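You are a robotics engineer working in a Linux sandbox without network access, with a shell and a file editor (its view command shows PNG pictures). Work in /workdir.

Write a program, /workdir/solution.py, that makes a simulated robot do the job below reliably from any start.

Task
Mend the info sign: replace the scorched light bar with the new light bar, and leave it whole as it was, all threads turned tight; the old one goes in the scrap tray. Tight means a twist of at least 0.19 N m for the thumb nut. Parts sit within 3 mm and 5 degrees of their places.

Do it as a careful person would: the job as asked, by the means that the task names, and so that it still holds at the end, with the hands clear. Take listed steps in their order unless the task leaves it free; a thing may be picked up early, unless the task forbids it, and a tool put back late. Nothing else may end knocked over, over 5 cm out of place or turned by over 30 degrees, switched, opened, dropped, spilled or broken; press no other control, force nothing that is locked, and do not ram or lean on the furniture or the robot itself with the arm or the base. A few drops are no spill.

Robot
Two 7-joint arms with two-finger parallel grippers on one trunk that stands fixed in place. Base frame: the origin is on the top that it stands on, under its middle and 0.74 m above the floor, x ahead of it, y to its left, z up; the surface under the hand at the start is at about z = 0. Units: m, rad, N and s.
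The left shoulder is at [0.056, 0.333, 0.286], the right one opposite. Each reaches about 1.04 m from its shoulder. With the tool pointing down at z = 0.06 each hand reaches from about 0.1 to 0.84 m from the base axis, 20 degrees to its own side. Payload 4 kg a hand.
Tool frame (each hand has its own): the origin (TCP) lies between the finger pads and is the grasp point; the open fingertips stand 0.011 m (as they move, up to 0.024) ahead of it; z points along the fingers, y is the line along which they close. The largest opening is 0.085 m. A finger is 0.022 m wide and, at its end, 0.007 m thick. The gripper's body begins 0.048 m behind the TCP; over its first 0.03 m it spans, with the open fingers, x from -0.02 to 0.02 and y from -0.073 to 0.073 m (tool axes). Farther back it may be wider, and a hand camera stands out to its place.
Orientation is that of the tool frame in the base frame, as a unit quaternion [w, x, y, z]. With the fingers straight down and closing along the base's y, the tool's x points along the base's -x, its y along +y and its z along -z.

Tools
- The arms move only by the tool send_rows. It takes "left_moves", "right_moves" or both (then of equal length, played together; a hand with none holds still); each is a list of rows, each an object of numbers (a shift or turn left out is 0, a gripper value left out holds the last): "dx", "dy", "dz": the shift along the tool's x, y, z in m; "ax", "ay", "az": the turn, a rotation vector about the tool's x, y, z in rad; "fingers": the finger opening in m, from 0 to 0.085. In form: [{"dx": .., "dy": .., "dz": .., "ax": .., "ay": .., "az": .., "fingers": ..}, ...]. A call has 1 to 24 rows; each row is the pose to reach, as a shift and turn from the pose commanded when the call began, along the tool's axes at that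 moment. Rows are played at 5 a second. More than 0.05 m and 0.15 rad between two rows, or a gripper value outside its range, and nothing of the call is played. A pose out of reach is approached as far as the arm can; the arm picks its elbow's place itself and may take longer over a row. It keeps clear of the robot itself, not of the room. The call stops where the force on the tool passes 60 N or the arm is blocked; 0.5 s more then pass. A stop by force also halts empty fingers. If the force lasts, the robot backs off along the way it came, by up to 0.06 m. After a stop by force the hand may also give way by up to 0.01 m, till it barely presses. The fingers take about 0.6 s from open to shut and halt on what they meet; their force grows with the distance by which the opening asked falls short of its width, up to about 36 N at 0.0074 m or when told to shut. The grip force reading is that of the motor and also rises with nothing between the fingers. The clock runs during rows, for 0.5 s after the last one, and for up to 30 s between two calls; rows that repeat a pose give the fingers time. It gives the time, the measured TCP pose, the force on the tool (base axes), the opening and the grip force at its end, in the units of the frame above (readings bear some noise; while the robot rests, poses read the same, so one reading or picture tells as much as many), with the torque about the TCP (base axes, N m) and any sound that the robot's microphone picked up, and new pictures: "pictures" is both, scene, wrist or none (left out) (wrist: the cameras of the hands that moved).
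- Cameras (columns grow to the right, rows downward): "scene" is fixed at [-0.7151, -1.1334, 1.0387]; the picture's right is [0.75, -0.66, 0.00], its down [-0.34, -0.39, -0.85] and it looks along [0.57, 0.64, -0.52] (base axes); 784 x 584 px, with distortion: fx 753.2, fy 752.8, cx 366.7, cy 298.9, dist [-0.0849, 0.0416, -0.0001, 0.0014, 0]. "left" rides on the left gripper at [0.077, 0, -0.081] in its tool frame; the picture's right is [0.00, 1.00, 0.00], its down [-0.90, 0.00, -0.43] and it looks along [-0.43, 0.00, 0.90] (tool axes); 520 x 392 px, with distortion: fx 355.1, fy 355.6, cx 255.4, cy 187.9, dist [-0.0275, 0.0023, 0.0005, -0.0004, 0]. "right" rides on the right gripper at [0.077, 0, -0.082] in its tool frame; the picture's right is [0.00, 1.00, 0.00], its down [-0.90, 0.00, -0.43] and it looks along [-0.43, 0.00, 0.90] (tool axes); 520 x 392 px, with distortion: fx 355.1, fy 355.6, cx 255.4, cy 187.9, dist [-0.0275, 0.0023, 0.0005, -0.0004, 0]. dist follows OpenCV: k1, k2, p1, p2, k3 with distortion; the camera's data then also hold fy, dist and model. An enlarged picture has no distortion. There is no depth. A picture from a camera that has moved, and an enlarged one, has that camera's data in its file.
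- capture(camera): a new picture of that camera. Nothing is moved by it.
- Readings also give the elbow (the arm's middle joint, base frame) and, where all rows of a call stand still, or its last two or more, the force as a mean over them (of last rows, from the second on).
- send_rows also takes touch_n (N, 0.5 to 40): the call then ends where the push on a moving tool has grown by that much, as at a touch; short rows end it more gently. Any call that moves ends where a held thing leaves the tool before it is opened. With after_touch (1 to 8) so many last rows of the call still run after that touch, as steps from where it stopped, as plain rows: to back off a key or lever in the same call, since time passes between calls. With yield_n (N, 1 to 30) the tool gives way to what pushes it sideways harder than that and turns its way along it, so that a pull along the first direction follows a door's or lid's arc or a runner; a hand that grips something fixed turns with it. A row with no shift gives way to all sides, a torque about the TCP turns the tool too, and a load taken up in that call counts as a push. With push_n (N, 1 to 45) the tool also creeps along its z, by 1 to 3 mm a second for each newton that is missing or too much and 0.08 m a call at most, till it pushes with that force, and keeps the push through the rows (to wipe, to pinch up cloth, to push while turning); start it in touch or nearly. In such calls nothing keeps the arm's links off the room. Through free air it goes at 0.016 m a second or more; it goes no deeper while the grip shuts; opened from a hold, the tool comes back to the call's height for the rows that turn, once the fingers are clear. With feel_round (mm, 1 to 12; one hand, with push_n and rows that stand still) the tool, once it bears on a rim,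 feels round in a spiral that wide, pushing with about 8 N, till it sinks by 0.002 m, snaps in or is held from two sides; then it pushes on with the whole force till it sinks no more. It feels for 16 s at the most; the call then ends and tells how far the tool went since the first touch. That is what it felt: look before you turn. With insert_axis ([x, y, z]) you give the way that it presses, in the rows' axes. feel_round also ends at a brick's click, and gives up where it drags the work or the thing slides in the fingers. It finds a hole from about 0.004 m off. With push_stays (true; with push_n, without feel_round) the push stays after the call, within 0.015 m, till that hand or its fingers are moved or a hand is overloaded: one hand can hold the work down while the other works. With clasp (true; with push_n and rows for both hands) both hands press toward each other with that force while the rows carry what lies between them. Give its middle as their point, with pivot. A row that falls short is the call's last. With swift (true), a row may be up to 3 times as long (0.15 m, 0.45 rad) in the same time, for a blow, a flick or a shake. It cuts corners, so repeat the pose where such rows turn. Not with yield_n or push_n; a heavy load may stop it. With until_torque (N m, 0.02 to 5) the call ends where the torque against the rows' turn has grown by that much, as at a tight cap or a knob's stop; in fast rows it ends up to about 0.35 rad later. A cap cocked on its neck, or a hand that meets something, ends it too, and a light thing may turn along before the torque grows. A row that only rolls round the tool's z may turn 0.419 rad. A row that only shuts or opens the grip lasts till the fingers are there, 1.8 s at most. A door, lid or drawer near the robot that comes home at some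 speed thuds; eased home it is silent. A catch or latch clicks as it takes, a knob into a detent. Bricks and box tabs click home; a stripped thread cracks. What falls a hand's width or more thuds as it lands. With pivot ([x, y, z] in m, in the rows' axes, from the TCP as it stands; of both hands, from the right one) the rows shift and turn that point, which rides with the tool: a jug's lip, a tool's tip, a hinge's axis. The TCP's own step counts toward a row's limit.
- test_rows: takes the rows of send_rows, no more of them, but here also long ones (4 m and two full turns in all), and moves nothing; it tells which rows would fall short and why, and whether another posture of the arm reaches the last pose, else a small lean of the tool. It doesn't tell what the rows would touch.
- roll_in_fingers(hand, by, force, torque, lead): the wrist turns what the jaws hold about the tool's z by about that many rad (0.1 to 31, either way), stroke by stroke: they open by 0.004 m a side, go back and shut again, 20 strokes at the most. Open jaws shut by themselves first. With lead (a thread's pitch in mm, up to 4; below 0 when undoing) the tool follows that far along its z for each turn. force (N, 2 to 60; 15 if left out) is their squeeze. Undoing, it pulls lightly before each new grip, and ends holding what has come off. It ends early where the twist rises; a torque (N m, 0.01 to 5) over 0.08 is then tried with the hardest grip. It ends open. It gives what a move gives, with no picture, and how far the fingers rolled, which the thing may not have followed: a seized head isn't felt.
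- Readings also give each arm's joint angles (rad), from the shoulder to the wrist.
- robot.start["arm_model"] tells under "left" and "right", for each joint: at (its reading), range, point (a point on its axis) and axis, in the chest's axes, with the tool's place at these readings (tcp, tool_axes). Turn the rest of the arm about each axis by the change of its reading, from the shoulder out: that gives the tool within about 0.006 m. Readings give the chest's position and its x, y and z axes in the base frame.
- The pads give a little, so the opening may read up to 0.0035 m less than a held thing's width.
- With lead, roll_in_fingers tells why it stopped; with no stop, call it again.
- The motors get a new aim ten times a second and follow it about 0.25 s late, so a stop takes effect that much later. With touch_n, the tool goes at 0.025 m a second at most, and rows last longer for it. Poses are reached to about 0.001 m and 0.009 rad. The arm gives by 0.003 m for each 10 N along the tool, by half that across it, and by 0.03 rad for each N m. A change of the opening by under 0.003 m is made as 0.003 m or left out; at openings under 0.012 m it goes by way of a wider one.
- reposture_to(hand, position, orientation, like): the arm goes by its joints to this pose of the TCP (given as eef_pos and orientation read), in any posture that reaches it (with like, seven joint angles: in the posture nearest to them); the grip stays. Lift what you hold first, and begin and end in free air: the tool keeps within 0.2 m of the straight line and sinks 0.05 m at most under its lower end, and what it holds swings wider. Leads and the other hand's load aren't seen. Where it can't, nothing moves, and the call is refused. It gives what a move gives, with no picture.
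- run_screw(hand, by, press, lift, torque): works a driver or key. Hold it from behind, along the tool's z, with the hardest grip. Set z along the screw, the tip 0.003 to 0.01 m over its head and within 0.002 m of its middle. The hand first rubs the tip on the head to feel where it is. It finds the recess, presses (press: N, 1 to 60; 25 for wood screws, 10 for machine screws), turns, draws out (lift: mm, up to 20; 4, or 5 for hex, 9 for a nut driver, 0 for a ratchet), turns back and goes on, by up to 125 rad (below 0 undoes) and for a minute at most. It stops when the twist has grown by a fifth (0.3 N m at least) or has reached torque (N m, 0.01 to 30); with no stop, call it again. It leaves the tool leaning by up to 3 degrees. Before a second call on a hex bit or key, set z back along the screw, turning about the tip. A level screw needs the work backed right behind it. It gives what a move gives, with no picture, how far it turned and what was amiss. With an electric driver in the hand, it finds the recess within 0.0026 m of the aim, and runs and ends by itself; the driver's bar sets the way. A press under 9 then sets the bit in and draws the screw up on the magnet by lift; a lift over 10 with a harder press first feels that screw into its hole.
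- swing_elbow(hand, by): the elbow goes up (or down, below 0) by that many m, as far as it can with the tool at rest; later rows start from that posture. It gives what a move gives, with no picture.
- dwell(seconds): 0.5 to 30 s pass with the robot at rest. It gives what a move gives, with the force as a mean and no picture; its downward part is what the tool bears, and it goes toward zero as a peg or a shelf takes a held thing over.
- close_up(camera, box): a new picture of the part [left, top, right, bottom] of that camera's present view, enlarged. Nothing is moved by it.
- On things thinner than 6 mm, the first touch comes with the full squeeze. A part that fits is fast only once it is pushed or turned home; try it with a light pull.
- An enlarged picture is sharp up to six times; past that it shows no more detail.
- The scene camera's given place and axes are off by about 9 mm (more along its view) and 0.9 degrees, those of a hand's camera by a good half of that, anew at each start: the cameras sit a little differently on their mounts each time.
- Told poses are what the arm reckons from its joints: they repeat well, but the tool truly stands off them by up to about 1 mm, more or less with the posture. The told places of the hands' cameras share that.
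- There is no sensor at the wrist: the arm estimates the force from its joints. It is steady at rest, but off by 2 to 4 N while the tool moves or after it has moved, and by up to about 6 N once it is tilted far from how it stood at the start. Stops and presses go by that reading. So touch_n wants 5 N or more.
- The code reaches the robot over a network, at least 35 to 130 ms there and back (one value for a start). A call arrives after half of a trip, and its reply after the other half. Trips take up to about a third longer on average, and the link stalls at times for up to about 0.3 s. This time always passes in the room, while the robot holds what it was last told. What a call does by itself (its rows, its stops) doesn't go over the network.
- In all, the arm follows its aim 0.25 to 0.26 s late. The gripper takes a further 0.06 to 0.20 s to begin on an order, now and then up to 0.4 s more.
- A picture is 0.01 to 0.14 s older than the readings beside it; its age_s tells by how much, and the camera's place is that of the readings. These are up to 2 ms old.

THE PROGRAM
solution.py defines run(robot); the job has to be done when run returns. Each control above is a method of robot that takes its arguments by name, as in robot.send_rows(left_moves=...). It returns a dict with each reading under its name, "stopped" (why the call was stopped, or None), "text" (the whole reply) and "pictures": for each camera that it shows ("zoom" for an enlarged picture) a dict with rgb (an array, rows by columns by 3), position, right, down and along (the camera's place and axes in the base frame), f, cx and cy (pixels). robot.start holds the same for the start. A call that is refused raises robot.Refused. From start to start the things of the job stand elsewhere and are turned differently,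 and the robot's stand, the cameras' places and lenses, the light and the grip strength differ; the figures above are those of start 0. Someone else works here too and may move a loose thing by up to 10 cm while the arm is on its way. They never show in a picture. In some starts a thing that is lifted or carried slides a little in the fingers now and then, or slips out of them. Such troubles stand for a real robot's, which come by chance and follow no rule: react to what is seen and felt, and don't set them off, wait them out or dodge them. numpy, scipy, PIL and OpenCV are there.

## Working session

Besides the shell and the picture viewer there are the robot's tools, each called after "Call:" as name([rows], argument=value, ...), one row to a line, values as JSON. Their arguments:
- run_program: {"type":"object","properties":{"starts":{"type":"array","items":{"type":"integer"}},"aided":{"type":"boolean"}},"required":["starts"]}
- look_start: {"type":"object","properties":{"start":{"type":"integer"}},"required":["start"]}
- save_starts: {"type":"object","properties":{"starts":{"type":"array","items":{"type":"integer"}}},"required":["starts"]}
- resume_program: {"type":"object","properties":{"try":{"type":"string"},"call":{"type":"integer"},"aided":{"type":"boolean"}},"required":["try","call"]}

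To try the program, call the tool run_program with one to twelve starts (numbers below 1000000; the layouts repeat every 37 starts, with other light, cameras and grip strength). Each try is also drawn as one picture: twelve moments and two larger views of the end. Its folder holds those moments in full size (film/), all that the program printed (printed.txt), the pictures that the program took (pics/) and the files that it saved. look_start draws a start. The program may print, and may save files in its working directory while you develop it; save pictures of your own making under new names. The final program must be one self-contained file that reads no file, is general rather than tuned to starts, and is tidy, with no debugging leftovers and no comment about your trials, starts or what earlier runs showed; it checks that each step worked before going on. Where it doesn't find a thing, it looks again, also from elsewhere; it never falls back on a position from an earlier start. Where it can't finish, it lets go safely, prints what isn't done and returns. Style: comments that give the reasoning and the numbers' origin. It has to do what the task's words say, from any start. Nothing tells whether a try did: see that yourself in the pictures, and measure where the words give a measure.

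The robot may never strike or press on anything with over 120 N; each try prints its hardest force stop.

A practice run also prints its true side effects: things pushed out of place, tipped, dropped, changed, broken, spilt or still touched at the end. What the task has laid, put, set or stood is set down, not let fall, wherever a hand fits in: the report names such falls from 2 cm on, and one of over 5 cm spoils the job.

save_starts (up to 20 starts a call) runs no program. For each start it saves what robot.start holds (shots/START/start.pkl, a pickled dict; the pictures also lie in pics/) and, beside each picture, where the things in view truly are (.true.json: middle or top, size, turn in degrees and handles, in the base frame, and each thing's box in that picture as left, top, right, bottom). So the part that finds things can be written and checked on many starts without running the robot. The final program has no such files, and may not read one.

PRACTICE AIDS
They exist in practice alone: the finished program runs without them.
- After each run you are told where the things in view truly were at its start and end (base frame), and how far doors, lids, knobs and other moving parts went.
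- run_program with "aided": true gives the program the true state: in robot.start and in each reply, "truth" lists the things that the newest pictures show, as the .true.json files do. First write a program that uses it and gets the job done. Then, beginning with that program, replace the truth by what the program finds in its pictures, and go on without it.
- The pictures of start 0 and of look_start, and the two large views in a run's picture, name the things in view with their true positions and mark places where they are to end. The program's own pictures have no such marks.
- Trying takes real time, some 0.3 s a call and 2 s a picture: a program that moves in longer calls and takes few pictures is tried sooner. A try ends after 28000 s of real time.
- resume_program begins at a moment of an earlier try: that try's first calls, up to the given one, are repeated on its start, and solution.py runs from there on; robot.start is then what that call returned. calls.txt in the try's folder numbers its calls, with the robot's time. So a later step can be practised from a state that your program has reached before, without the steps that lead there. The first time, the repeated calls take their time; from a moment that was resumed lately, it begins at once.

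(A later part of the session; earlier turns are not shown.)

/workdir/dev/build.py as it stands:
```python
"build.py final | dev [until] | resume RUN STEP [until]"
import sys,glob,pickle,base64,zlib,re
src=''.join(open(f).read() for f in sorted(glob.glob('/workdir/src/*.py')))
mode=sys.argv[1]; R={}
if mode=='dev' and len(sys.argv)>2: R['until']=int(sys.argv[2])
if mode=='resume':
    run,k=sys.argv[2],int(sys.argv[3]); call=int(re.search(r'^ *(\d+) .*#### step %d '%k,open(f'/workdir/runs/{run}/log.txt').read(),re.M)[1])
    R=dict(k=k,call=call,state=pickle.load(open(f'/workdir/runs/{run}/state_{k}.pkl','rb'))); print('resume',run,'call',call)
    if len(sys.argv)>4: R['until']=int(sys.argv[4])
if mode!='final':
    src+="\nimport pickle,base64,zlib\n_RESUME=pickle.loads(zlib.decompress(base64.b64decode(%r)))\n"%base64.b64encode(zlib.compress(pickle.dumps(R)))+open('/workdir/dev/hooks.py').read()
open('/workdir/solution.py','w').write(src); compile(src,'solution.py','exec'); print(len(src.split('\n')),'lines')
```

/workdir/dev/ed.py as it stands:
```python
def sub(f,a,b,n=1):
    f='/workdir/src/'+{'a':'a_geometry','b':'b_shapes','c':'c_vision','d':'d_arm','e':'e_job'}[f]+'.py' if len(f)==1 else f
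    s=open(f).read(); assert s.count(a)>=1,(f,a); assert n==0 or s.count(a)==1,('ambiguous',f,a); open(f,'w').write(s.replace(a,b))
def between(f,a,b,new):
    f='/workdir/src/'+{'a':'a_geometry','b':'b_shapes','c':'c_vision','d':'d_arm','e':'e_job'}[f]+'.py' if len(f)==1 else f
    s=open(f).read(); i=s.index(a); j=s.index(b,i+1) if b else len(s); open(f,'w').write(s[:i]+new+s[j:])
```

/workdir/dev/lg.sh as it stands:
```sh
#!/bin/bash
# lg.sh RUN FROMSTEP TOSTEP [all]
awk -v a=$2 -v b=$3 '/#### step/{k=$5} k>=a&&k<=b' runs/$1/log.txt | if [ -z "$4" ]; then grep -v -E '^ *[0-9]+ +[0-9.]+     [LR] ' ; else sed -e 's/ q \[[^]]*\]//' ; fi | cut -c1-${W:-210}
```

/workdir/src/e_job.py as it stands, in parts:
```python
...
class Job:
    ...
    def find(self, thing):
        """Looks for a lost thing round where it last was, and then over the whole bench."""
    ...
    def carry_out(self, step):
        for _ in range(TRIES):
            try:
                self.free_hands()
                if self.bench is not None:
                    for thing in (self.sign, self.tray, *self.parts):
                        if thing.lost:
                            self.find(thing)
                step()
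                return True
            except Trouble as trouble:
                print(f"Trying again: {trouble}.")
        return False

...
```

```bash
cd /workdir && python - <<'EOF'
import sys; sys.path.insert(0,'dev')
from ed import *
sub('e','''                if self.bench is not None:
                    for thing in (self.sign, self.tray, *self.parts):
                        if thing.lost:
                            self.find(thing)
''','''                for thing in (self.sign, self.tray, *self.parts):
                    if thing.lost and step != self.get_bearings:
                        self.find(thing)
''')
EOF
python dev/build.py dev; cat dev/fake.py | head -80
```

```text
1565 lines
"kinematics-only dry run of the job on all layouts"
from lib import *
from plan import layouts
LAY=layouts(); np.set_printoptions(precision=2,suppress=True,linewidth=200)
class Fake:
    class Refused(Exception): pass
    def __init__(s,d): s.start=d; s.t=0; s.notes=[]; s.width=0.025; s.job=None
    def arm(s,n): return s.job.arms[n=='right']
    def reply(s,a,T,q,w,stopped=None):
        x,y,z,ww=Rotation.from_matrix(T[:3,:3]).as_quat(); n=a.name
        return {n+'_eef_pos':T[:3,3],n+'_orientation':[ww,x,y,z],n+'_joint angles':q,n+'_contact_force':[0,0,0],n+'_wrist_torque':[0,0,s.t*0.3],n+'_grip_width':w,'stopped':stopped}
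    def reposture_to(s,hand,position,orientation,like):
        a=s.arm(hand); w,x,y,z=orientation; s.t+=abs(np.array(like)-a.joints).max()/0.33+1
        return s.reply(a,motion(position,Rotation.from_quat([x,y,z,w]).as_rotvec()),like,a.opening)
    def send_rows(s,left_moves=None,right_moves=None,**o):
        a=s.arm('left' if left_moves else 'right'); rows=left_moves or right_moves; w=a.opening; assert len(rows)<=24; s.t+=0.2*len(rows)+0.5
        for r in rows:
            v=[r.get(k,0) for k in ROW_KEYS]; T=a.pose@motion(v[:3],v[3:]); w=r.get('fingers',w) or s.width
            q=a.postures(T)[0]
            if (JOINT_ENDS-abs(q)).min()<0 or q[3]<0.03: s.t>6 and s.notes.append(f'LIMIT {a.name} {q}')
        st=None
        if o.get('touch_n')==6: T=raised(T,0.008+(0.006 if a.load.shape is NUT and T[2,3]>0.05 else 0)); st='touch'
        return s.reply(a,T,a.postures(T)[0],w,st)
Arm.look=lambda s:None
_route=Arm.route
def route(s,g):
    try: r=_route(s,g)
    except Trouble:
        print('route',s.name,fmt(s.pose),fmt(g),s.joints,s.postures(g),'load',s.load and fmt(s.load.pose),'leaf',fmt(s.room.leaflet.pose))
        balls=hand_balls(s.opening)
        if s.load: c=apply(s.hold,s.load.shape.corners()); balls=np.r_[balls,np.c_[c,np.zeros(len(c))]]
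        print(1000*s.clearance(np.linspace(s.joints,s.postures(g)[0],20),balls,s.other.joints,floor=0.068)); raise
    if len(r)>2: s.robot.notes.append(f'via{len(r)-2}')
    return r
Arm.route=route
class J(Job):
    def get_bearings(s):
        s.survey(0.45); T=s.truth
        P=lambda n: level(*T[n]['centre'][:2],0,T[n]['yaw']*DEG)
        s.room.leaflet=Thing(LEAFLET,P('repair leaflet')@level(0,-0.0965))
        s.move_sign(P('sign housing')); s.tray.pose=P('scrap tray'); s.new_bar.pose=P('new light bar') if 'new light bar' in T else level(0.155,-0.609,0,-70*DEG)
        for a in s.arms[::-1]:
            c=s.sign.pose[:3,3]+RIM_Z*UP; n=(len(s.look_round(c,0.32,3,[a])),len(s.look_round(c,0.15,3,[a])))
            if n!=(3,3): s.r.notes.append(f'cal {a.name} {n}')
        x,y=np.moveaxis(BENCH.xy,-1,0)
        s.bench=((x>0)&(y>-0.29)&(y<0.45)) if s.st==11 else ((x>0)&(y>s.sign.pose[1,3]-0.78)&(y<max(0.42,s.sign.pose[1,3]+0.41)))
        s.bench&=apply(inverse(s.room.leaflet.pose),BENCH.points())[...,1]<0.09
        for t in (s.tray,s.new_bar):
            if not s.look_at(t.pose[:3,3],0.2): s.r.notes.append('NOLOOK '+t.name)
        s.lay_by=Thing(FRAME,s.choose_spot(s.frame)[2])
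    def measure(s,t,v): pass
    def check_hold(s,a,v): pass
    def refit(s,t,*a): t.support=1; return t
    def tell_bars_apart(s):
        ys=np.roll(SLOT_YS,s.st)
        for b,y in zip([s.old_bar,*s.good_bars],ys): b.seat=b.inside=level(0,y,SLOT_Z)
        s.new_bar.seat=s.old_bar.seat; s.move_sign(s.sign.pose)
    def close_in(s,arm,part,hold):
        s.r.width=part.width; super().close_in(arm,part,hold)
        s.r.notes.append('%s:%s%s'%(part.name.split()[0][:5],arm.name[0].upper(),'' if 'bar' not in part.name else '(t%d)'%round(np.arccos(-hold[2,2])/DEG)))
    def plan_strokes(s,n):
        r=super().plan_strokes(n)
        if r[2]-r[1]<3.9: s.r.notes.append('sweep%.1f'%(r[2]-r[1]))
        return r
    def choose(s,*a,**k):
        r=super().choose(*a,**k); s.r.notes.append('c%.1f'%r[0]); return r
for st in (map(int,sys.argv[1:]) if len(sys.argv)>1 else range(37)):
    r=Fake(LAY[st][0]); j=J(r); j.r=r; r.job=j; j.truth=LAY[st][1]; j.st=st; t0=time.time(); ok=True
    for name,step in j.steps():
        try: step()
        except Trouble as e: r.notes.append(f'FAIL {name}: {e}'); break
    print(st,'sim %.0f cpu %.0f'%(r.t,time.time()-t0),' '.join(r.notes),flush=True)
```

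Call:
run_program(starts=[0,3,11,17,20,25], aided=true)

```text
start 0: the program ran to its end; ended at 1018 s after 481 calls; force stops 0; side effects: none; picture: runs/027_start0/film.png
truly, at the start (base frame, m): sign housing middle [0.325, 0.187, 0.027], turned -32.0 degrees; new light bar middle [0.279, -0.077, 0.008], turned -74.0 degrees; sign face middle [0.325, 0.187, 0.047], turned -32.0 degrees; sign frame middle [0.325, 0.187, 0.047], turned -32.0 degrees; thumb nut middle [0.202, 0.265, 0.053], turned -32.0 degrees; thumb nut middle [0.447, 0.109, 0.053], turned -32.0 degrees; scrap top [0.348, -0.393, 0.004], turned 7.0 degrees; repair leaflet middle [0.66, -0.216, 0.133], turned -104.0 degrees; scrap tray middle [0.348, -0.393, 0.014], turned 7.0 degrees
truly, at the end (base frame, m): sign housing middle [0.323, 0.189, 0.027], turned -33.0 degrees; sign face middle [0.323, 0.189, 0.047], turned -33.0 degrees; sign frame middle [0.323, 0.189, 0.047], turned -33.0 degrees; thumb nut middle [0.202, 0.269, 0.053], turned -44.0 degrees; thumb nut middle [0.444, 0.11, 0.053], turned 110.0 degrees; scorched light bar middle [0.348, -0.393, 0.012], turned -172.0 degrees; scrap top [0.348, -0.393, 0.004], turned 7.0 degrees
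Trying again: the sign isn't where it was.
The sign is mended.

start 3: the program ran to its end; ended at 953 s after 439 calls; force stops 0; side effects: none; picture: runs/027_start3/film.png
truly, at the start (base frame, m): sign housing middle [0.337, 0.112, 0.027], turned -97.0 degrees; new light bar middle [0.171, -0.212, 0.008], turned -157.0 degrees; sign face middle [0.337, 0.112, 0.047], turned -97.0 degrees; sign frame middle [0.337, 0.112, 0.047], turned -97.0 degrees; thumb nut middle [0.353, 0.257, 0.053], turned -97.0 degrees; thumb nut middle [0.32, -0.032, 0.053], turned -97.0 degrees; scrap top [0.425, -0.32, 0.004], turned -114.0 degrees; scrap tray middle [0.425, -0.32, 0.014], turned -114.0 degrees; repair leaflet middle [0.713, 0.101, 0.133], turned -85.0 degrees
truly, at the end (base frame, m): sign housing middle [0.339, 0.114, 0.027], turned -96.0 degrees; sign face middle [0.338, 0.114, 0.047], turned -96.0 degrees; sign frame middle [0.339, 0.115, 0.047], turned -96.0 degrees; thumb nut middle [0.354, 0.258, 0.053], turned 113.0 degrees; thumb nut middle [0.323, -0.03, 0.053], turned -99.0 degrees; scorched light bar middle [0.426, -0.32, 0.012], turned -114.0 degrees; scrap top [0.425, -0.32, 0.004], turned -114.0 degrees
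The sign is mended.

start 11: the program ran to its end; ended at 987 s after 383 calls; force stops 0; side effects: none; picture: runs/027_start11/film.png
truly, at the start (base frame, m): sign housing middle [0.473, -0.125, 0.027], turned 71.0 degrees; new light bar middle [0.746, -0.097, 0.008], turned 103.0 degrees; sign face middle [0.473, -0.125, 0.047], turned 71.0 degrees; sign frame middle [0.473, -0.125, 0.047], turned 71.0 degrees; thumb nut middle [0.425, -0.262, 0.053], turned 71.0 degrees; thumb nut middle [0.522, 0.011, 0.053], turned 71.0 degrees; scrap top [0.763, 0.089, 0.004], turned -168.0 degrees; repair leaflet middle [0.699, 0.322, 0.133], turned -2.0 degrees; scrap tray middle [0.763, 0.089, 0.014], turned -168.0 degrees
truly, at the end (base frame, m): sign housing middle [0.473, -0.124, 0.027], turned 70.0 degrees; light bar middle [0.517, -0.14, 0.013], turned 70.0 degrees; new light bar middle [0.499, -0.127, 0.014], turned 70.0 degrees; light bar middle [0.43, -0.109, 0.013], turned 70.0 degrees; sign face middle [0.282, 0.089, 0.024], turned 60.0 degrees; sign frame middle [0.281, 0.089, 0.007], turned 60.0 degrees; thumb nut middle [0.62, -0.291, 0.008], turned 135.0 degrees; thumb nut middle [0.5, 0.129, 0.008], turned 136.0 degrees; scorched light bar middle [0.765, 0.09, 0.012], turned 12.0 degrees; scrap top [0.763, 0.089, 0.004], turned -168.0 degrees
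Trying again: the new bar slipped out of the fingers.
Trying again: the new bar wasn't found.
Trying again: the new bar wasn't found.
Not done: fit the new bar; fit the face; fit the frame; screw a thumb nut tight; screw a thumb nut tight; clear the hands.

start 17: the program ran to its end; ended at 638 s after 287 calls; force stops 0; side effects: none; picture: runs/027_start17/film.png
truly, at the start (base frame, m): sign housing middle [0.281, -0.065, 0.027], turned -37.0 degrees; new light bar middle [0.233, -0.369, 0.008], turned 138.0 degrees; sign face middle [0.281, -0.065, 0.047], turned -37.0 degrees; sign frame middle [0.281, -0.065, 0.047], turned -37.0 degrees; thumb nut middle [0.165, 0.022, 0.053], turned -37.0 degrees; thumb nut middle [0.397, -0.151, 0.053], turned -37.0 degrees; scrap top [0.426, -0.378, 0.004], turned -85.0 degrees; scrap tray middle [0.426, -0.378, 0.014], turned -85.0 degrees; repair leaflet middle [0.632, -0.078, 0.133], turned -93.0 degrees
truly, at the end (base frame, m): sign housing middle [0.28, -0.065, 0.027], turned -37.0 degrees; light bar middle [0.253, -0.102, 0.013], turned -37.0 degrees; new light bar middle [0.233, -0.369, 0.008], turned 138.0 degrees; light bar middle [0.308, -0.029, 0.013], turned -37.0 degrees; sign face middle [0.34, 0.309, 0.024], turned -90.0 degrees; sign frame middle [0.342, 0.311, 0.007], turned 90.0 degrees; thumb nut middle [0.34, 0.167, 0.013], turned -141.0 degrees; thumb nut middle [0.282, -0.27, 0.008], turned 0.0 degrees; scorched light bar middle [0.423, -0.61, 0.008], turned 180.0 degrees; scrap top [0.426, -0.378, 0.004], turned -85.0 degrees
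Trying again: the thumb nut slipped out of the fingers.
Trying again: something is in the way of the left hand.
Trying again: something lies under the scorched bar.
Trying again: something lies under the scorched bar.
Trying again: the scrap tray isn't where it was.
Not done: put the scorched bar in the tray; fit the new bar; fit the face; fit the frame; screw a thumb nut tight; screw a thumb nut tight; clear the hands.

start 20: the program ran to its end; ended at 1000 s after 449 calls; force stops 0; side effects: none; picture: runs/027_start20/film.png
truly, at the start (base frame, m): sign housing middle [0.363, 0.186, 0.027], turned -146.0 degrees; new light bar middle [0.083, -0.111, 0.008], turned -93.0 degrees; sign face middle [0.363, 0.186, 0.047], turned -146.0 degrees; sign frame middle [0.363, 0.186, 0.047], turned -146.0 degrees; thumb nut middle [0.483, 0.266, 0.053], turned -146.0 degrees; thumb nut middle [0.242, 0.105, 0.053], turned -146.0 degrees; scrap top [0.339, -0.246, 0.004], turned 98.0 degrees; scrap tray middle [0.339, -0.246, 0.014], turned 98.0 degrees; repair leaflet middle [0.661, 0.078, 0.133], turned -90.0 degrees
truly, at the end (base frame, m): sign housing middle [0.362, 0.185, 0.027], turned -146.0 degrees; sign face middle [0.362, 0.185, 0.047], turned -146.0 degrees; sign frame middle [0.363, 0.185, 0.047], turned -146.0 degrees; thumb nut middle [0.483, 0.266, 0.053], turned -52.0 degrees; thumb nut middle [0.242, 0.104, 0.053], turned -121.0 degrees; scorched light bar middle [0.34, -0.246, 0.012], turned 98.0 degrees; scrap top [0.339, -0.246, 0.004], turned 98.0 degrees
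The sign is mended.

start 25: the program ran to its end; ended at 560 s after 250 calls; force stops 0; side effects: none; picture: runs/027_start25/film.png
truly, at the start (base frame, m): sign housing middle [0.313, -0.103, 0.027], turned -57.0 degrees; new light bar middle [0.161, -0.402, 0.008], turned 71.0 degrees; sign face middle [0.313, -0.103, 0.047], turned -57.0 degrees; sign frame middle [0.313, -0.103, 0.047], turned -57.0 degrees; thumb nut middle [0.234, 0.019, 0.053], turned -57.0 degrees; thumb nut middle [0.392, -0.224, 0.053], turned -57.0 degrees; scrap top [0.464, -0.502, 0.004], turned 82.0 degrees; scrap tray middle [0.464, -0.502, 0.014], turned 82.0 degrees; repair leaflet middle [0.675, -0.327, 0.133], turned -84.0 degrees
truly, at the end (base frame, m): sign housing middle [0.312, -0.103, 0.027], turned -57.0 degrees; light bar middle [0.273, -0.128, 0.013], turned -57.0 degrees; new light bar middle [0.161, -0.402, 0.008], turned 71.0 degrees; light bar middle [0.351, -0.078, 0.013], turned -57.0 degrees; sign face middle [0.382, 0.251, 0.024], turned 0.0 degrees; sign frame middle [0.382, 0.251, 0.007], turned 0.0 degrees; thumb nut middle [0.502, 0.104, 0.008], turned -15.0 degrees; thumb nut middle [0.362, -0.33, 0.008], turned -45.0 degrees; scorched light bar middle [0.465, -0.502, 0.012], turned -98.0 degrees; scrap top [0.464, -0.502, 0.004], turned 82.0 degrees
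Trying again: the thumb nut slipped out of the fingers.
Trying again: a move of the left arm was refused: it found no way there; nothing moved.
Trying again: a move of the left arm was refused: it found no way there; nothing moved.
Trying again: a move of the left arm was refused: it found no way there; nothing moved.
Not done: fit the new bar; fit the face; fit the frame; screw a thumb nut tight; screw a thumb nut tight; clear the hands.
```

```bash
cd /workdir; W=190 dev/lg.sh 027_start0 8 10 | grep -v "== \(l\|c\)\|let_go"; W=170 dev/lg.sh 027_start0 11 11 all | grep -v "== \|let_go" | sed -n '8,200p' | sed -e "s/'d[xy]': [-0-9.e]*, //g" -e "s/'a[xy]': [-0-9.e]*,\? \?//g"
```

```text
 234  554.8 #### step 8 cpu 13
 234  554.8 == fit_in new bar
 234  554.8    choose = 0.1932 right (20.0 -0.0 28.0 | 0.00 -0.00 180.00) (325.1 189.4 5.0 | -0.05 0.03 147.40)
 237  560.3 measure sign (325.1 189.4 0.0 | 0.03 0.01 -32.59) d [-0.05  0.07  0.01  0.03  0.01  0.01] s0.90 n416 fits 1 TRUE [325. 189.] z0 y-33.0 t0
 239  561.5 measure sign (325.0 189.4 -0.1 | 0.03 -0.08 -32.59) d [-0.08 -0.11 -0.14  0.03 -0.08 -0.  ] s0.88 n718 fits 1 TRUE [325. 189.] z0 y-33.0 t0
 242  565.7 measure new bar (279.0 -76.1 0.1 | 0.00 -0.01 106.52) d [ 0.38  0.21  0.07  0.   -0.01  0.01] s0.98 n126 fits 3 TRUE [279. -77.] z0 y-74.0 t0
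 244  566.9 measure new bar (279.0 -76.2 -0.2 | -0.00 -0.02 106.54) d [-0.04  0.07 -0.19  0.   -0.02  0.02] s0.97 n246 fits 3 TRUE [279. -77.] z0 y-74.0 t0
 248  571.5 check_hold new bar (278.8 -76.9 -0.2 | -0.00 -0.07 106.62) d [-0.65  0.39  0.03 -0.   -0.05  0.09] s0.89 n66 fits 3 TRUE [279. -78.] z0 y-73.0 t0
 252  577.1 check_hold new bar (325.2 189.5 84.5 | -0.16 0.02 147.42) d [-0.71 -0.28  0.13  0.    0.19 -0.15] s0.82 n58 fits 3 TRUE [325. 189.] z84 y-33.0 t0
 252  577.1 measure sign (325.1 189.2 -0.1 | 0.01 0.00 -32.58) d [ 0.18 -0.06 -0.06  0.01  0.    0.01] s0.90 n213 fits 1 TRUE [325. 189.] z0 y-33.0 t0
 254  580.4 check_hold new bar (325.5 189.0 24.8 | -0.16 -0.10 147.39) d [ 0.16  0.02 -0.35 -0.   -0.12 -0.03] s0.84 n59 fits 3 TRUE [325. 188.] z25 y-33.0 t0
 254  580.4 measure sign (325.1 189.3 -0.6 | 0.08 0.12 -32.55) d [-0.04  0.01 -0.58  0.08  0.12  0.03] s0.83 n156 fits 1 TRUE [325. 189.] z0 y-33.0 t0
 259  586.4    lower = 0.0002
 265  590.6 measure sign (325.2 189.3 -0.0 | 0.07 -0.07 -32.58) d [ 0.04  0.04 -0.01  0.07 -0.07 -0.03] s0.81 n605 fits 1 TRUE [325. 189.] z0 y-33.0 t0
 265  590.6 measure new bar (324.5 189.8 5.3 | -0.13 -0.05 147.45) d [ 0.26  0.22  0.63 -0.    0.16  0.06] s0.85 n215 fits 3 TRUE [324. 189.] z5 y-33.0 t0
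 265  590.6 #### step 9 cpu 15
 265  590.6 == fit_in face
 265  590.6    choose = 0.195 left (-0.0 -15.0 32.0 | 0.00 -0.00 -90.00) (325.1 189.3 36.0 | 0.07 -0.07 -32.58)
 270  603.7 measure sign (323.0 189.8 -0.0 | 0.08 0.04 -32.54) d [-2.09 -0.73 -0.01  0.08  0.04  0.04] s0.87 n366 fits 1 TRUE [325. 189.] z0 y-33.0 t0
 272  604.9 measure sign (323.0 189.7 -0.1 | 0.09 0.09 -32.54) d [ 0.07 -0.07 -0.07  0.09  0.09 -0.01] s0.84 n618 fits 1 TRUE [325. 189.] z0 y-33.0 t0
 274  607.8 measure face (541.0 369.0 12.7 | 0.06 -0.00 -29.54) d [ 0.03 -0.3  -0.32  0.06 -0.   -0.03] s1.00 n160 fits 1 TRUE [542. 369.] z13 y-30.0 t0
 276  609.0 measure face (541.1 369.2 12.8 | 0.07 0.04 -29.50) d [-0.04  0.19 -0.22  0.07  0.04  0.04] s1.00 n320 fits 1 TRUE [542. 369.] z13 y-30.0 t0
 280  613.7 check_hold face (540.3 369.9 12.8 | 0.04 0.14 -29.40) d [-0.98  0.21  0.06 -0.03  0.1   0.1 ] s0.88 n96 fits 1 TRUE [541. 370.] z13 y-30.0 t0
 284  618.4 check_hold face (322.5 189.4 85.3 | 0.12 0.05 -32.96) d [-0.41 -0.34 -0.15  0.08 -0.1  -0.12] s0.91 n99 fits 1 TRUE [324. 189.] z86 y-33.0 t0
 286  620.6 check_hold face (323.7 189.9 51.7 | 0.04 -0.02 -32.47) d [ 0.56  0.22  0.06 -0.08 -0.07 -0.03] s0.91 n100 fits 1 TRUE [325. 189.] z52 y-32.0 t0
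 291  626.0    lower = -0.0002
 297  630.5 measure sign (322.9 189.9 0.1 | 0.10 0.07 -32.54) d [-0.16  0.08  0.05  0.1   0.07  0.01] s0.99 n190 fits 1 TRUE [325. 189.] z0 y-33.0 t0
 297  630.5 measure face (322.9 190.1 35.9 | 0.18 0.14 -32.44) d [-0.4   0.01  0.19  0.19  0.    0.03] s1.00 n320 fits 1 TRUE [324. 189.] z36 y-32.0 t0
 297  630.5 #### step 10 cpu 16
 297  630.5 == fit_in frame
 297  630.5    choose = 0.8052 left (45.0 -78.5 26.5 | 0.00 -0.00 180.00) (322.9 189.8 40.1 | 0.10 0.07 -32.54)
 299  635.6 measure sign (323.7 189.9 0.3 | -0.04 -0.07 -32.52) d [ 0.62  0.39  0.33 -0.04 -0.07  0.02] s0.99 n272 fits 1 TRUE [325. 189.] z0 y-33.0 t0
 301  636.9 measure sign (323.7 189.7 0.5 | -0.08 -0.15 -32.54) d [ 0.07 -0.13  0.53 -0.08 -0.15 -0.02] s0.99 n409 fits 1 TRUE [325. 189.] z0 y-33.0 t0
 303  639.6 measure frame (540.3 369.6 -0.6 | -0.00 -0.09 -29.84) d [-0.33 -0.23 -0.58 -0.   -0.09  0.  ] s0.96 n258 fits 1 TRUE [542. 369.] z0 y-30.0 t0
 305  641.0 measure frame (540.3 369.6 -0.6 | -0.05 -0.11 -29.83) d [-0.05  0.06 -0.59 -0.05 -0.11  0.01] s0.96 n369 fits 1 TRUE [542. 369.] z0 y-30.0 t0
 309  646.1 check_hold frame (540.4 370.8 -0.8 | -0.26 -0.41 -29.44) d [-0.5   1.02 -0.18 -0.2  -0.3   0.39] s0.92 n49 fits 1 TRUE [542. 370.] z0 y-30.0 t0
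 313  651.3 check_hold frame (322.8 189.9 84.9 | -0.04 0.40 -32.49) d [-0.31  0.01 -0.41  0.07  0.52 -0.07] s0.98 n54 fits 1 TRUE [324. 188.] z85 y-33.0 t0
 313  651.3 TROUBLE the sign isn't where it was
 313  651.3 measure sign (323.2 190.1 -0.0 | -0.01 -0.00 -32.52) d [-0.6   0.11 -0.04 -0.01 -0.    0.02] s0.85 n11 fits 1 TRUE [325. 189.] z0 y-33.0 t0
 313  651.3 == park_load left
 313  651.3 == put_down left 
 315  654.1 check_hold frame (540.3 370.2 84.2 | -0.02 -0.04 -30.18) d [ 0.05  0.05 -0.05  0.    0.04 -0.05] s0.98 n53 fits 1 TRUE [542. 370.] z85 y-30.0 t0
 317  657.9 check_hold frame (540.1 369.4 12.2 | -0.12 -0.41 -30.14) d [ 0.28  0.13  0.32 -0.07 -0.49  0.04] s0.96 n54 fits 1 TRUE [541. 369.] z13 y-30.0 t0
 318  660.7    lower = -0.0007
 324  665.4 measure frame (539.6 369.4 -0.5 | -0.10 -0.09 -29.68) d [-1.12 -0.39 -0.46 -0.1  -0.09  0.46] s0.96 n372 fits 1 TRUE [541. 369.] z0 y-30.0 t0
 324  665.4 == find sign
 328  675.3 candidates (322.6 189.6 0.7 | 0.04 0.15 -32.55) s0.99 n392 (426.7 278.9 -0.1 | -0.01 0.01 58.94) s0.14 n53 (170.9 289.0 0.2 | -0.00 0.01 146.26) s0.18 n72 (214.3 88.9 -0.0 | -0.0
 328  675.3 measure sign (323.1 190.0 -0.2 | 0.07 0.15 -32.61) d [ 0.3   0.55 -0.2   0.07  0.15 -0.06] s0.97 n767 fits 1 TRUE [325. 189.] z0 y-33.0 t0
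 328  675.3 == fit_in frame
 328  675.3    choose = 0.828 left (45.0 -78.5 26.5 | 0.00 -0.00 180.00) (323.2 189.9 39.8 | 0.07 0.15 -32.61)
 330  680.9 measure sign (323.3 189.9 0.3 | -0.08 -0.09 -32.50) d [ 0.2   0.02  0.26 -0.08 -0.09  0.11] s0.98 n283 fits 1 TRUE [325. 189.] z0 y-33.0 t0
 332  682.1 measure sign (323.3 190.0 0.1 | -0.05 -0.08 -32.51) d [-0.05  0.11  0.07 -0.05 -0.08 -0.01] s0.99 n419 fits 1 TRUE [325. 189.] z0 y-33.0 t0
 334  684.9 measure frame (539.5 369.4 -0.4 | -0.02 -0.09 -29.68) d [-0.03  0.   -0.41 -0.02 -0.09 -0.01] s0.96 n256 fits 1 TRUE [541. 369.] z0 y-30.0 t0
 336  686.1 measure frame (539.6 369.4 -0.3 | -0.05 -0.13 -29.70) d [ 0.06 -0.06 -0.29 -0.05 -0.13 -0.02] s0.96 n368 fits 1 TRUE [541. 369.] z0 y-30.0 t0
 340  691.0 check_hold frame (539.4 370.2 -0.3 | -0.18 -0.29 -29.28) d [-0.57  0.6  -0.04 -0.13 -0.16  0.42] s0.91 n51 fits 1 TRUE [541. 370.] z0 y-29.0 t0
 344  696.1 check_hold frame (323.0 189.4 84.4 | -0.12 0.27 -32.54) d [ 0.13  0.06 -0.43  0.06  0.57  0.05] s0.95 n54 fits 1 TRUE [324. 188.] z85 y-33.0 t0
 344  696.1 measure sign (323.4 189.8 0.1 | -0.03 -0.00 -32.72) d [ 0.15 -0.16  0.12 -0.03 -0.   -0.21] s0.93 n62 fits 1 TRUE [325. 189.] z0 y-33.0 t0
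 346  697.6 check_hold frame (322.9 190.1 66.3 | 0.27 0.28 -32.47) d [-0.35 -0.1  -0.01  0.03  0.02 -0.04] s0.98 n54 fits 1 TRUE [324. 189.] z67 y-32.0 t0
 346  697.6 measure sign (323.1 189.7 0.2 | -0.01 0.02 -32.89) d [-0.23 -0.21  0.25 -0.01  0.02 -0.17] s1.00 n41 fits 1 TRUE [325. 189.] z0 y-33.0 t0
 351  704.2    lower = -0.0006
 357  708.7 measure sign (323.4 190.0 -0.2 | -0.01 0.00 -32.60) d [ 0.07  0.4  -0.15 -0.01  0.    0.29] s0.99 n83 fits 1 TRUE [325. 189.] z0 y-33.0 t0
 357  708.7 measure frame (323.2 189.4 39.8 | -0.10 -0.16 -32.55) d [ 0.18 -0.06  0.15 -0.25 -0.4   0.03] s0.96 n369 fits 1 TRUE [324. 188.] z40 y-33.0 t0
 362  714.5     L send 1x{'fingers': 0.037}  -> (460.4 -29.9 69.3 | -0.13 0.32 135.33) F [-0.1  0.3 -0.8] Tz 0.13 w 0.0371  
 363  716.5     L send 1x{'dz': 0.0358, 'az': 0.001} {'touch_n': 8} -> (461.2 -29.0 32.6 | -0.11 -0.04 135.44)
 364  717.8     L send 1x{'fingers': 0.0}  -> (461.1 -29.1 34.0 | -0.11 -0.04 135.44) F [-0.3  0.   1. ] Tz 0.04 w 0.024  
 365  717.8 check_hold thumb nut (461.6 -28.2 -0.6 | -0.00 -0.00 -134.73) d [-1.64  7.54 -0.62 -0.   -0.    0.  ] s1.00 n37 fits 43 TRUE [463. -30.] z0 y-1.0 t1
 366  719.7     L send 1x{'dz': -0.014} {'touch_n': 8} -> (461.7 -29.4 47.5 | 0.04 -0.11 135.44) F [0.9 0.7 0.7] Tz 0.0 w 0.024  
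 367  720.9     L send 2x{'dz': -0.0722}  -> (460.9 -28.9 120.0 | 0.04 -0.11 135.44) F [ 0.6  0.6 -1.1] Tz -0.01 w 0.024  
 368  727.5     L repo   -> (446.9 112.5 124.4 | -0.08 -0.09 -97.38) F [ 0.   0.7 -0.7] Tz -0.01 w 0.024  
 369  727.5 check_hold thumb nut (446.2 113.5 89.7 | -0.05 -0.03 -7.54) d [ 0.14  1.18 -0.08 -0.    0.    0.  ] s0.97 n36 fits 1 TRUE [448. 114.] z91 y127.0 t1
 369  727.5 measure sign (322.9 189.1 0.1 | -0.03 0.06 -32.62) d [ 0.1  -0.97  0.06 -0.03  0.06 -0.02] s0.93 n93 fits 1 TRUE [325. 189.] z0 y-33.0 t0
 370  729.3     L send 1x{'dz': 0.0238, 'az': -0.0041} {'touch_n': 8} -> (444.9 110.2 100.0 | -0.08 -0.09 -96.89
 371  729.3 check_hold thumb nut (444.8 111.5 65.2 | -0.05 -0.03 -7.06) d [ 0.55  0.47 -0.05  0.    0.    0.  ] s1.00 n35 fits 1 TRUE [446. 112.] z66 y127.0 t1
 371  729.3 measure sign (323.2 189.3 0.1 | -0.01 0.02 -32.67) d [ 0.18  0.26  0.05 -0.01  0.02 -0.06] s0.93 n93 fits 1 TRUE [325. 189.] z0 y-33.0 t0
 372  730.5     L send 1x{'dz': 0.0032, 'az': 0.0053}  -> (446.0 108.5 97.4 | -0.33 0.14 -97.22) F [ 1.7 -0.1 -0.3
 373  731.3     L send 1x{'dz': 0.0026, 'az': -0.0003}  -> (445.4 109.9 94.8 | 0.01 -0.16 -97.22) F [0.5 0.3 0.5
 374  732.1     L send 1x{'dz': 0.002, 'az': -0.0003}  -> (445.6 109.7 92.5 | -0.41 0.06 -97.22) F [ 0.6 -0.6  0.
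 375  732.9     L send 1x{'dz': 0.0017, 'az': -0.0003}  -> (445.5 109.9 91.7 | 0.02 -0.32 -97.22) F [ 0.3 -0.4
 376  734.5     L send 10x{'dz': 0.0199} {'touch_n': 6} -> (445.8 109.7 84.9 | 0.11 -0.40 -97.13) F [0.1 0.7 0.5] Tz 0.22 w 0.024 STOP stopped in row 5 (lef
 376  734.5    lower = 0.0051
 377  741.1     L send 10x{'az': 4.0} {'push_n': 6} -> (447.0 111.5 84.2 | 0.01 -0.36 33.72) F [1.9 3.8 5. ] Tz 0.06 w 0.024  
 378  742.6     L send 1x{'fingers': 0.037}  -> (446.9 111.5 84.1 | 0.01 -0.36 33.72) F [ 0.4 -0.5 -1.1] Tz 0.04 w 0.0371  
 379  743.4     L send 1x{'dz': 0.0002, 'az': 0.0033}  -> (443.2 109.1 80.9 | -0.08 0.14 33.61) F [ 0.9  0.8 -1.2
 380  748.4     L send 13x{'az': -4.0, 'fingers': 0.0}  -> (445.5 109.1 81.7 | 0.11 -0.40 -97.22) F [ 3.1  1.5 -1.6] Tz -0.01 w 0.0248  
 381  751.8     L send 10x{'az': 4.0, 'dz': 0.0006} {'until_torque': 0.4} -> (445.0 108.7 81.3 | -0.19 0.18 33.35) F [ 2.2  0.6 -1.1] Tz -0.05 w 0.0248  
 382  756.9     L send 13x{'az': -4.003, 'fingers': 0.0}  -> (443.9 108.7 81.4 | -0.22 -0.42 -97.29) F [ 1.3 -0.2 -1. ] Tz 0.12 w 0.0248  
 383  760.3     L send 10x{'az': 4.0, 'dz': 0.0006} {'until_torque': 0.4} -> (443.5 108.4 81.0 | -0.34 0.46 33.61) F [-1.4 -0.3  1.5] Tz 0.0 w 0.0248  
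 384  765.4     L send 13x{'az': -3.9986, 'fingers': 0.0}  -> (444.3 108.6 80.2 | -0.21 -0.58 -97.22) F [ 0.5 -0.1 -0.7] Tz 0.01 w 0.0243  
 385  768.8     L send 10x{'az': 4.0, 'dz': 0.0006} {'until_torque': 0.4} -> (444.1 109.3 79.9 | -0.23 0.43 33.61) F [0.  1.4 0.6] Tz 0.03 w 0.0243  
 386  773.7     L send 13x{'az': -3.9986, 'fingers': 0.0}  -> (444.0 109.1 79.9 | -0.05 -0.41 -97.38) F [ 0.2 -0.5  0.3] Tz -0.03 w 0.0248  
 387  777.7     L send 10x{'az': 4.0, 'dz': 0.0006} {'until_torque': 0.4} -> (444.1 109.3 79.5 | -0.15 0.29 33.46) F [-0.1  1.5  3.1] Tz -0.11 w 0.0248  
 388  782.8     L send 13x{'az': -4.0011, 'fingers': 0.0}  -> (444.3 109.2 78.6 | 0.03 -0.49 -97.22) F [0.9 0.2 0.2] Tz 0.08 w 0.0248  
 389  787.0     L send 10x{'az': 4.0, 'dz': 0.0001} {'until_torque': 0.4} -> (444.2 109.2 78.3 | -0.34 0.46 33.61) F [-0.4  1.3  0.2] Tz 0.01 w 0.0248  
 390  792.9     L send 13x{'az': -3.9986, 'fingers': 0.0}  -> (443.6 108.6 80.2 | -0.13 -0.50 -97.54) F [-0.4  1.5  3.3] Tz 0.17 w 0.0243  
 391  796.3     L send 10x{'az': 4.0, 'dz': 0.0006} {'until_torque': 0.4} -> (444.0 109.3 79.7 | -0.11 0.03 33.24) F [0.  1.4 4.1] Tz -0.05 w 0.0243  
 392  801.8     L send 13x{'az': -4.0049, 'fingers': 0.0}  -> (443.9 108.5 78.2 | -0.24 -0.10 -96.81) F [ 1.  -0.3  1.6] Tz 0.11 w 0.0248  
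 393  805.4     L send 10x{'az': 4.0} {'until_torque': 0.4} -> (444.1 109.2 77.8 | -0.15 0.29 33.83) F [-0.8  0.3  1.1] Tz -0.01 w 0.0248  
 394  810.5     L send 13x{'az': -3.9948, 'fingers': 0.0}  -> (443.6 108.9 77.7 | -0.04 -0.57 -97.38) F [0.4 0.3 0.3] Tz 0.0 w 0.0243  
 395  814.7     L send 10x{'az': 4.0} {'until_torque': 0.4} -> (443.8 109.7 77.3 | -0.22 0.07 33.46) F [ 0.4  3.1 -0.8] Tz -0.1 w 0.0243  
 396  820.5     L send 13x{'az': -4.0011, 'fingers': 0.0}  -> (443.7 108.4 79.2 | -0.23 -0.26 -97.22) F [-0.4  0.9  0.9] Tz 0.14 w 0.0248  
 397  822.8     L send 10x{'az': 4.0, 'dz': 0.0006} {'until_torque': 0.4} -> (445.5 109.0 79.3 | 0.40 -0.12 146.39) F [ 3.2 -0.6  0.9] Tz -0.23 w 0.0243 STOP stopped in r
 398  825.6     L send 7x{'az': -1.8301}  -> (443.6 109.7 79.8 | -0.07 -0.09 -107.41) F [-0.4  1.  -1.4] Tz 0.01 w 0.0376  
 399  826.6     L send 1x{'fingers': 0.0}  -> (444.2 109.6 79.3 | -0.25 0.04 -107.57) F [ 3.1 -1.  -1.6] Tz -0.11 w 0.0248  
 400  827.9     L send 3x{'az': 0.3}  -> (444.9 110.2 79.5 | -0.15 0.21 -124.46) F [ 3.2 -0.3  0.1] Tz 0.32 w 0.0248  
 400  827.9    twist_borne = 0.43
 401  829.5     L send 4x{'az': -0.2742}  -> (443.1 110.2 79.2 | -0.48 -0.08 -108.96) F [-0.3  1.   0.4] Tz 0.05 w 0.0376  
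 402  830.8     L send 1x{'fingers': 0.0}  -> (444.2 110.1 79.2 | -0.41 0.01 -109.54) F [ 1.8 -0.3 -0.1] Tz 0.08 w 0.024  
 403  832.0     L send 3x{'az': 0.3}  -> (445.0 110.8 79.5 | -0.05 -0.10 -125.38) F [ 2.9  2.7 -0.5] Tz 0.44 w 0.0248  
 403  832.0    twist_borne = 0.36
 404  833.7     L send 4x{'az': -0.2903}  -> (443.4 109.9 79.3 | -0.35 0.10 -109.70) F [0.1 1.4 0.4] Tz 0.04 w 0.0376  
 405  834.9     L send 1x{'fingers': 0.0}  -> (443.8 109.6 79.5 | -0.16 -0.03 -109.70) F [1.6 1.3 0.4] Tz 0.04 w 0.0243  
 406  836.2     L send 3x{'az': 0.3}  -> (445.0 110.5 79.6 | -0.20 0.10 -126.15) F [ 4.6 -1.1  0. ] Tz 0.27 w 0.0248  
 406  836.2    twist_borne = 0.23
 407  837.7     L send 1x{'fingers': 0.037}  -> (444.9 110.5 79.5 | -0.10 0.05 -126.25) F [ 0.3  0.4 -0.4] Tz 0.02 w 0.0376  
 408  838.5     L send 1x{'dz': -0.035}  -> (443.3 110.4 115.0 | -0.05 0.15 -126.77) F [ 0.5  1.  -1.1] Tz 0.03 w 0.0376  
 409  839.8     L send 1x{'fingers': 0.085}  -> (443.4 109.6 114.0 | -0.31 0.15 -126.77) F [-0.9  1.1 -0.7] Tz 0.06 w 0.0851  
 411  841.0     L send 2x{'dz': -0.065}  -> (443.4 110.2 179.9 | -0.31 0.15 -126.92) F [ 1.2 -1.  -1.2] Tz -0.01 w 0.0851  
 412  841.0 measure sign (321.6 188.7 -0.3 | -0.02 0.12 -33.05) d [-1.06 -1.39 -0.33 -0.02  0.12 -0.38] s0.91 n228 fits 1 TRUE [323. 189.] z0 y-33.0 t0
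```

```bash
cd /workdir && cat > dev/ctx.sh <<'EOF'
#!/bin/bash
# ctx.sh RUN FROMCALL TOCALL
awk -v a=$2 -v b=$3 '$1>=a&&$1<=b' runs/$1/log.txt | grep -v "== let_go\|let_go =\|== lower\|== lift\|== put_down" | sed -e 's/ q \[[^]]*\]//' -e "s/'a[xy]': [-0-9.e]*,\? \?//g" -e 's/  */ /g' | cut -c1-${W:-200}
EOF
chmod +x dev/ctx.sh; grep -n "TROUBLE\|fits 43\|fits 12" runs/027_start{3,11,17,20,25}/log.txt | cut -c1-230 | sed 's/runs.027_//; s/log.txt//'
```

```text
start3/:157: 140  417.0 check_hold thumb nut (354.6 257.0 52.6 | 0.01 -0.02 -96.42) d [-0.68  0.51 -0.95 -0.   -0.   -0.  ] s1.00 n39 fits 43 TRUE [353. 257.] z54 y37.0 t0
start11/:312: 242  578.5 TROUBLE the new bar slipped out of the fingers
start11/:348: 279  678.3 TROUBLE the new bar wasn't found
start11/:376: 314  781.7 TROUBLE the new bar wasn't found
start11/:408: 347  880.1 TROUBLE the new bar wasn't found
start11/:436: 382  983.3 TROUBLE the new bar wasn't found
start17/:102:  96  292.4 check_hold thumb nut (278.2 -270.5 83.3 | -7.91 -0.61 -134.98) d [ 0.44 11.53  0.31  0.01  0.    0.  ] s1.00 n37 fits 43 TRUE [ 281. -271.] z84 y-1.0 t0
start17/:160: 139  409.6 TROUBLE the thumb nut slipped out of the fingers
start17/:193: 161  459.1 TROUBLE something is in the way of the left hand
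start17/:280: 216  540.6 TROUBLE something lies under the scorched bar
start17/:286: 219  544.6 check_hold scorched bar (440.9 -629.9 84.1 | 0.19 0.20 -149.88) d [-8.18  0.44  6.28 -0.   16.19  0.06] s0.72 n49 fits 43 TRUE [ 440. -630.] z81 y-150.0 t1
start17/:288: 221  548.8 check_hold scorched bar (438.9 -629.4 12.9 | -0.31 0.98 -149.85) d [ 1.33 -0.01  0.84  0.    0.88  0.04] s0.73 n48 fits 43 TRUE [ 439. -629.] z8 y-150.0 t1
start17/:326: 246  584.8 TROUBLE something lies under the scorched bar
start17/:368: 274  618.0 TROUBLE the scrap tray isn't where it was
start20/:437: 333  702.4 check_hold thumb nut (244.9 102.5 86.4 | -0.16 -8.04 3.87) d [ 5.8  -0.59  1.07 -0.    0.04  0.  ] s1.00 n39 fits 43 TRUE [243. 102.] z89 y137.0 t0
start25/:157: 135  387.2 TROUBLE the thumb nut slipped out of the fingers
start25/:304: 236  546.3 TROUBLE a move of the left arm was refused: it found no way there; nothing moved
start25/:315: 242  549.5 TROUBLE a move of the left arm was refused: it found no way there; nothing moved
start25/:326: 248  552.7 TROUBLE a move of the left arm was refused: it found no way there; nothing moved
```

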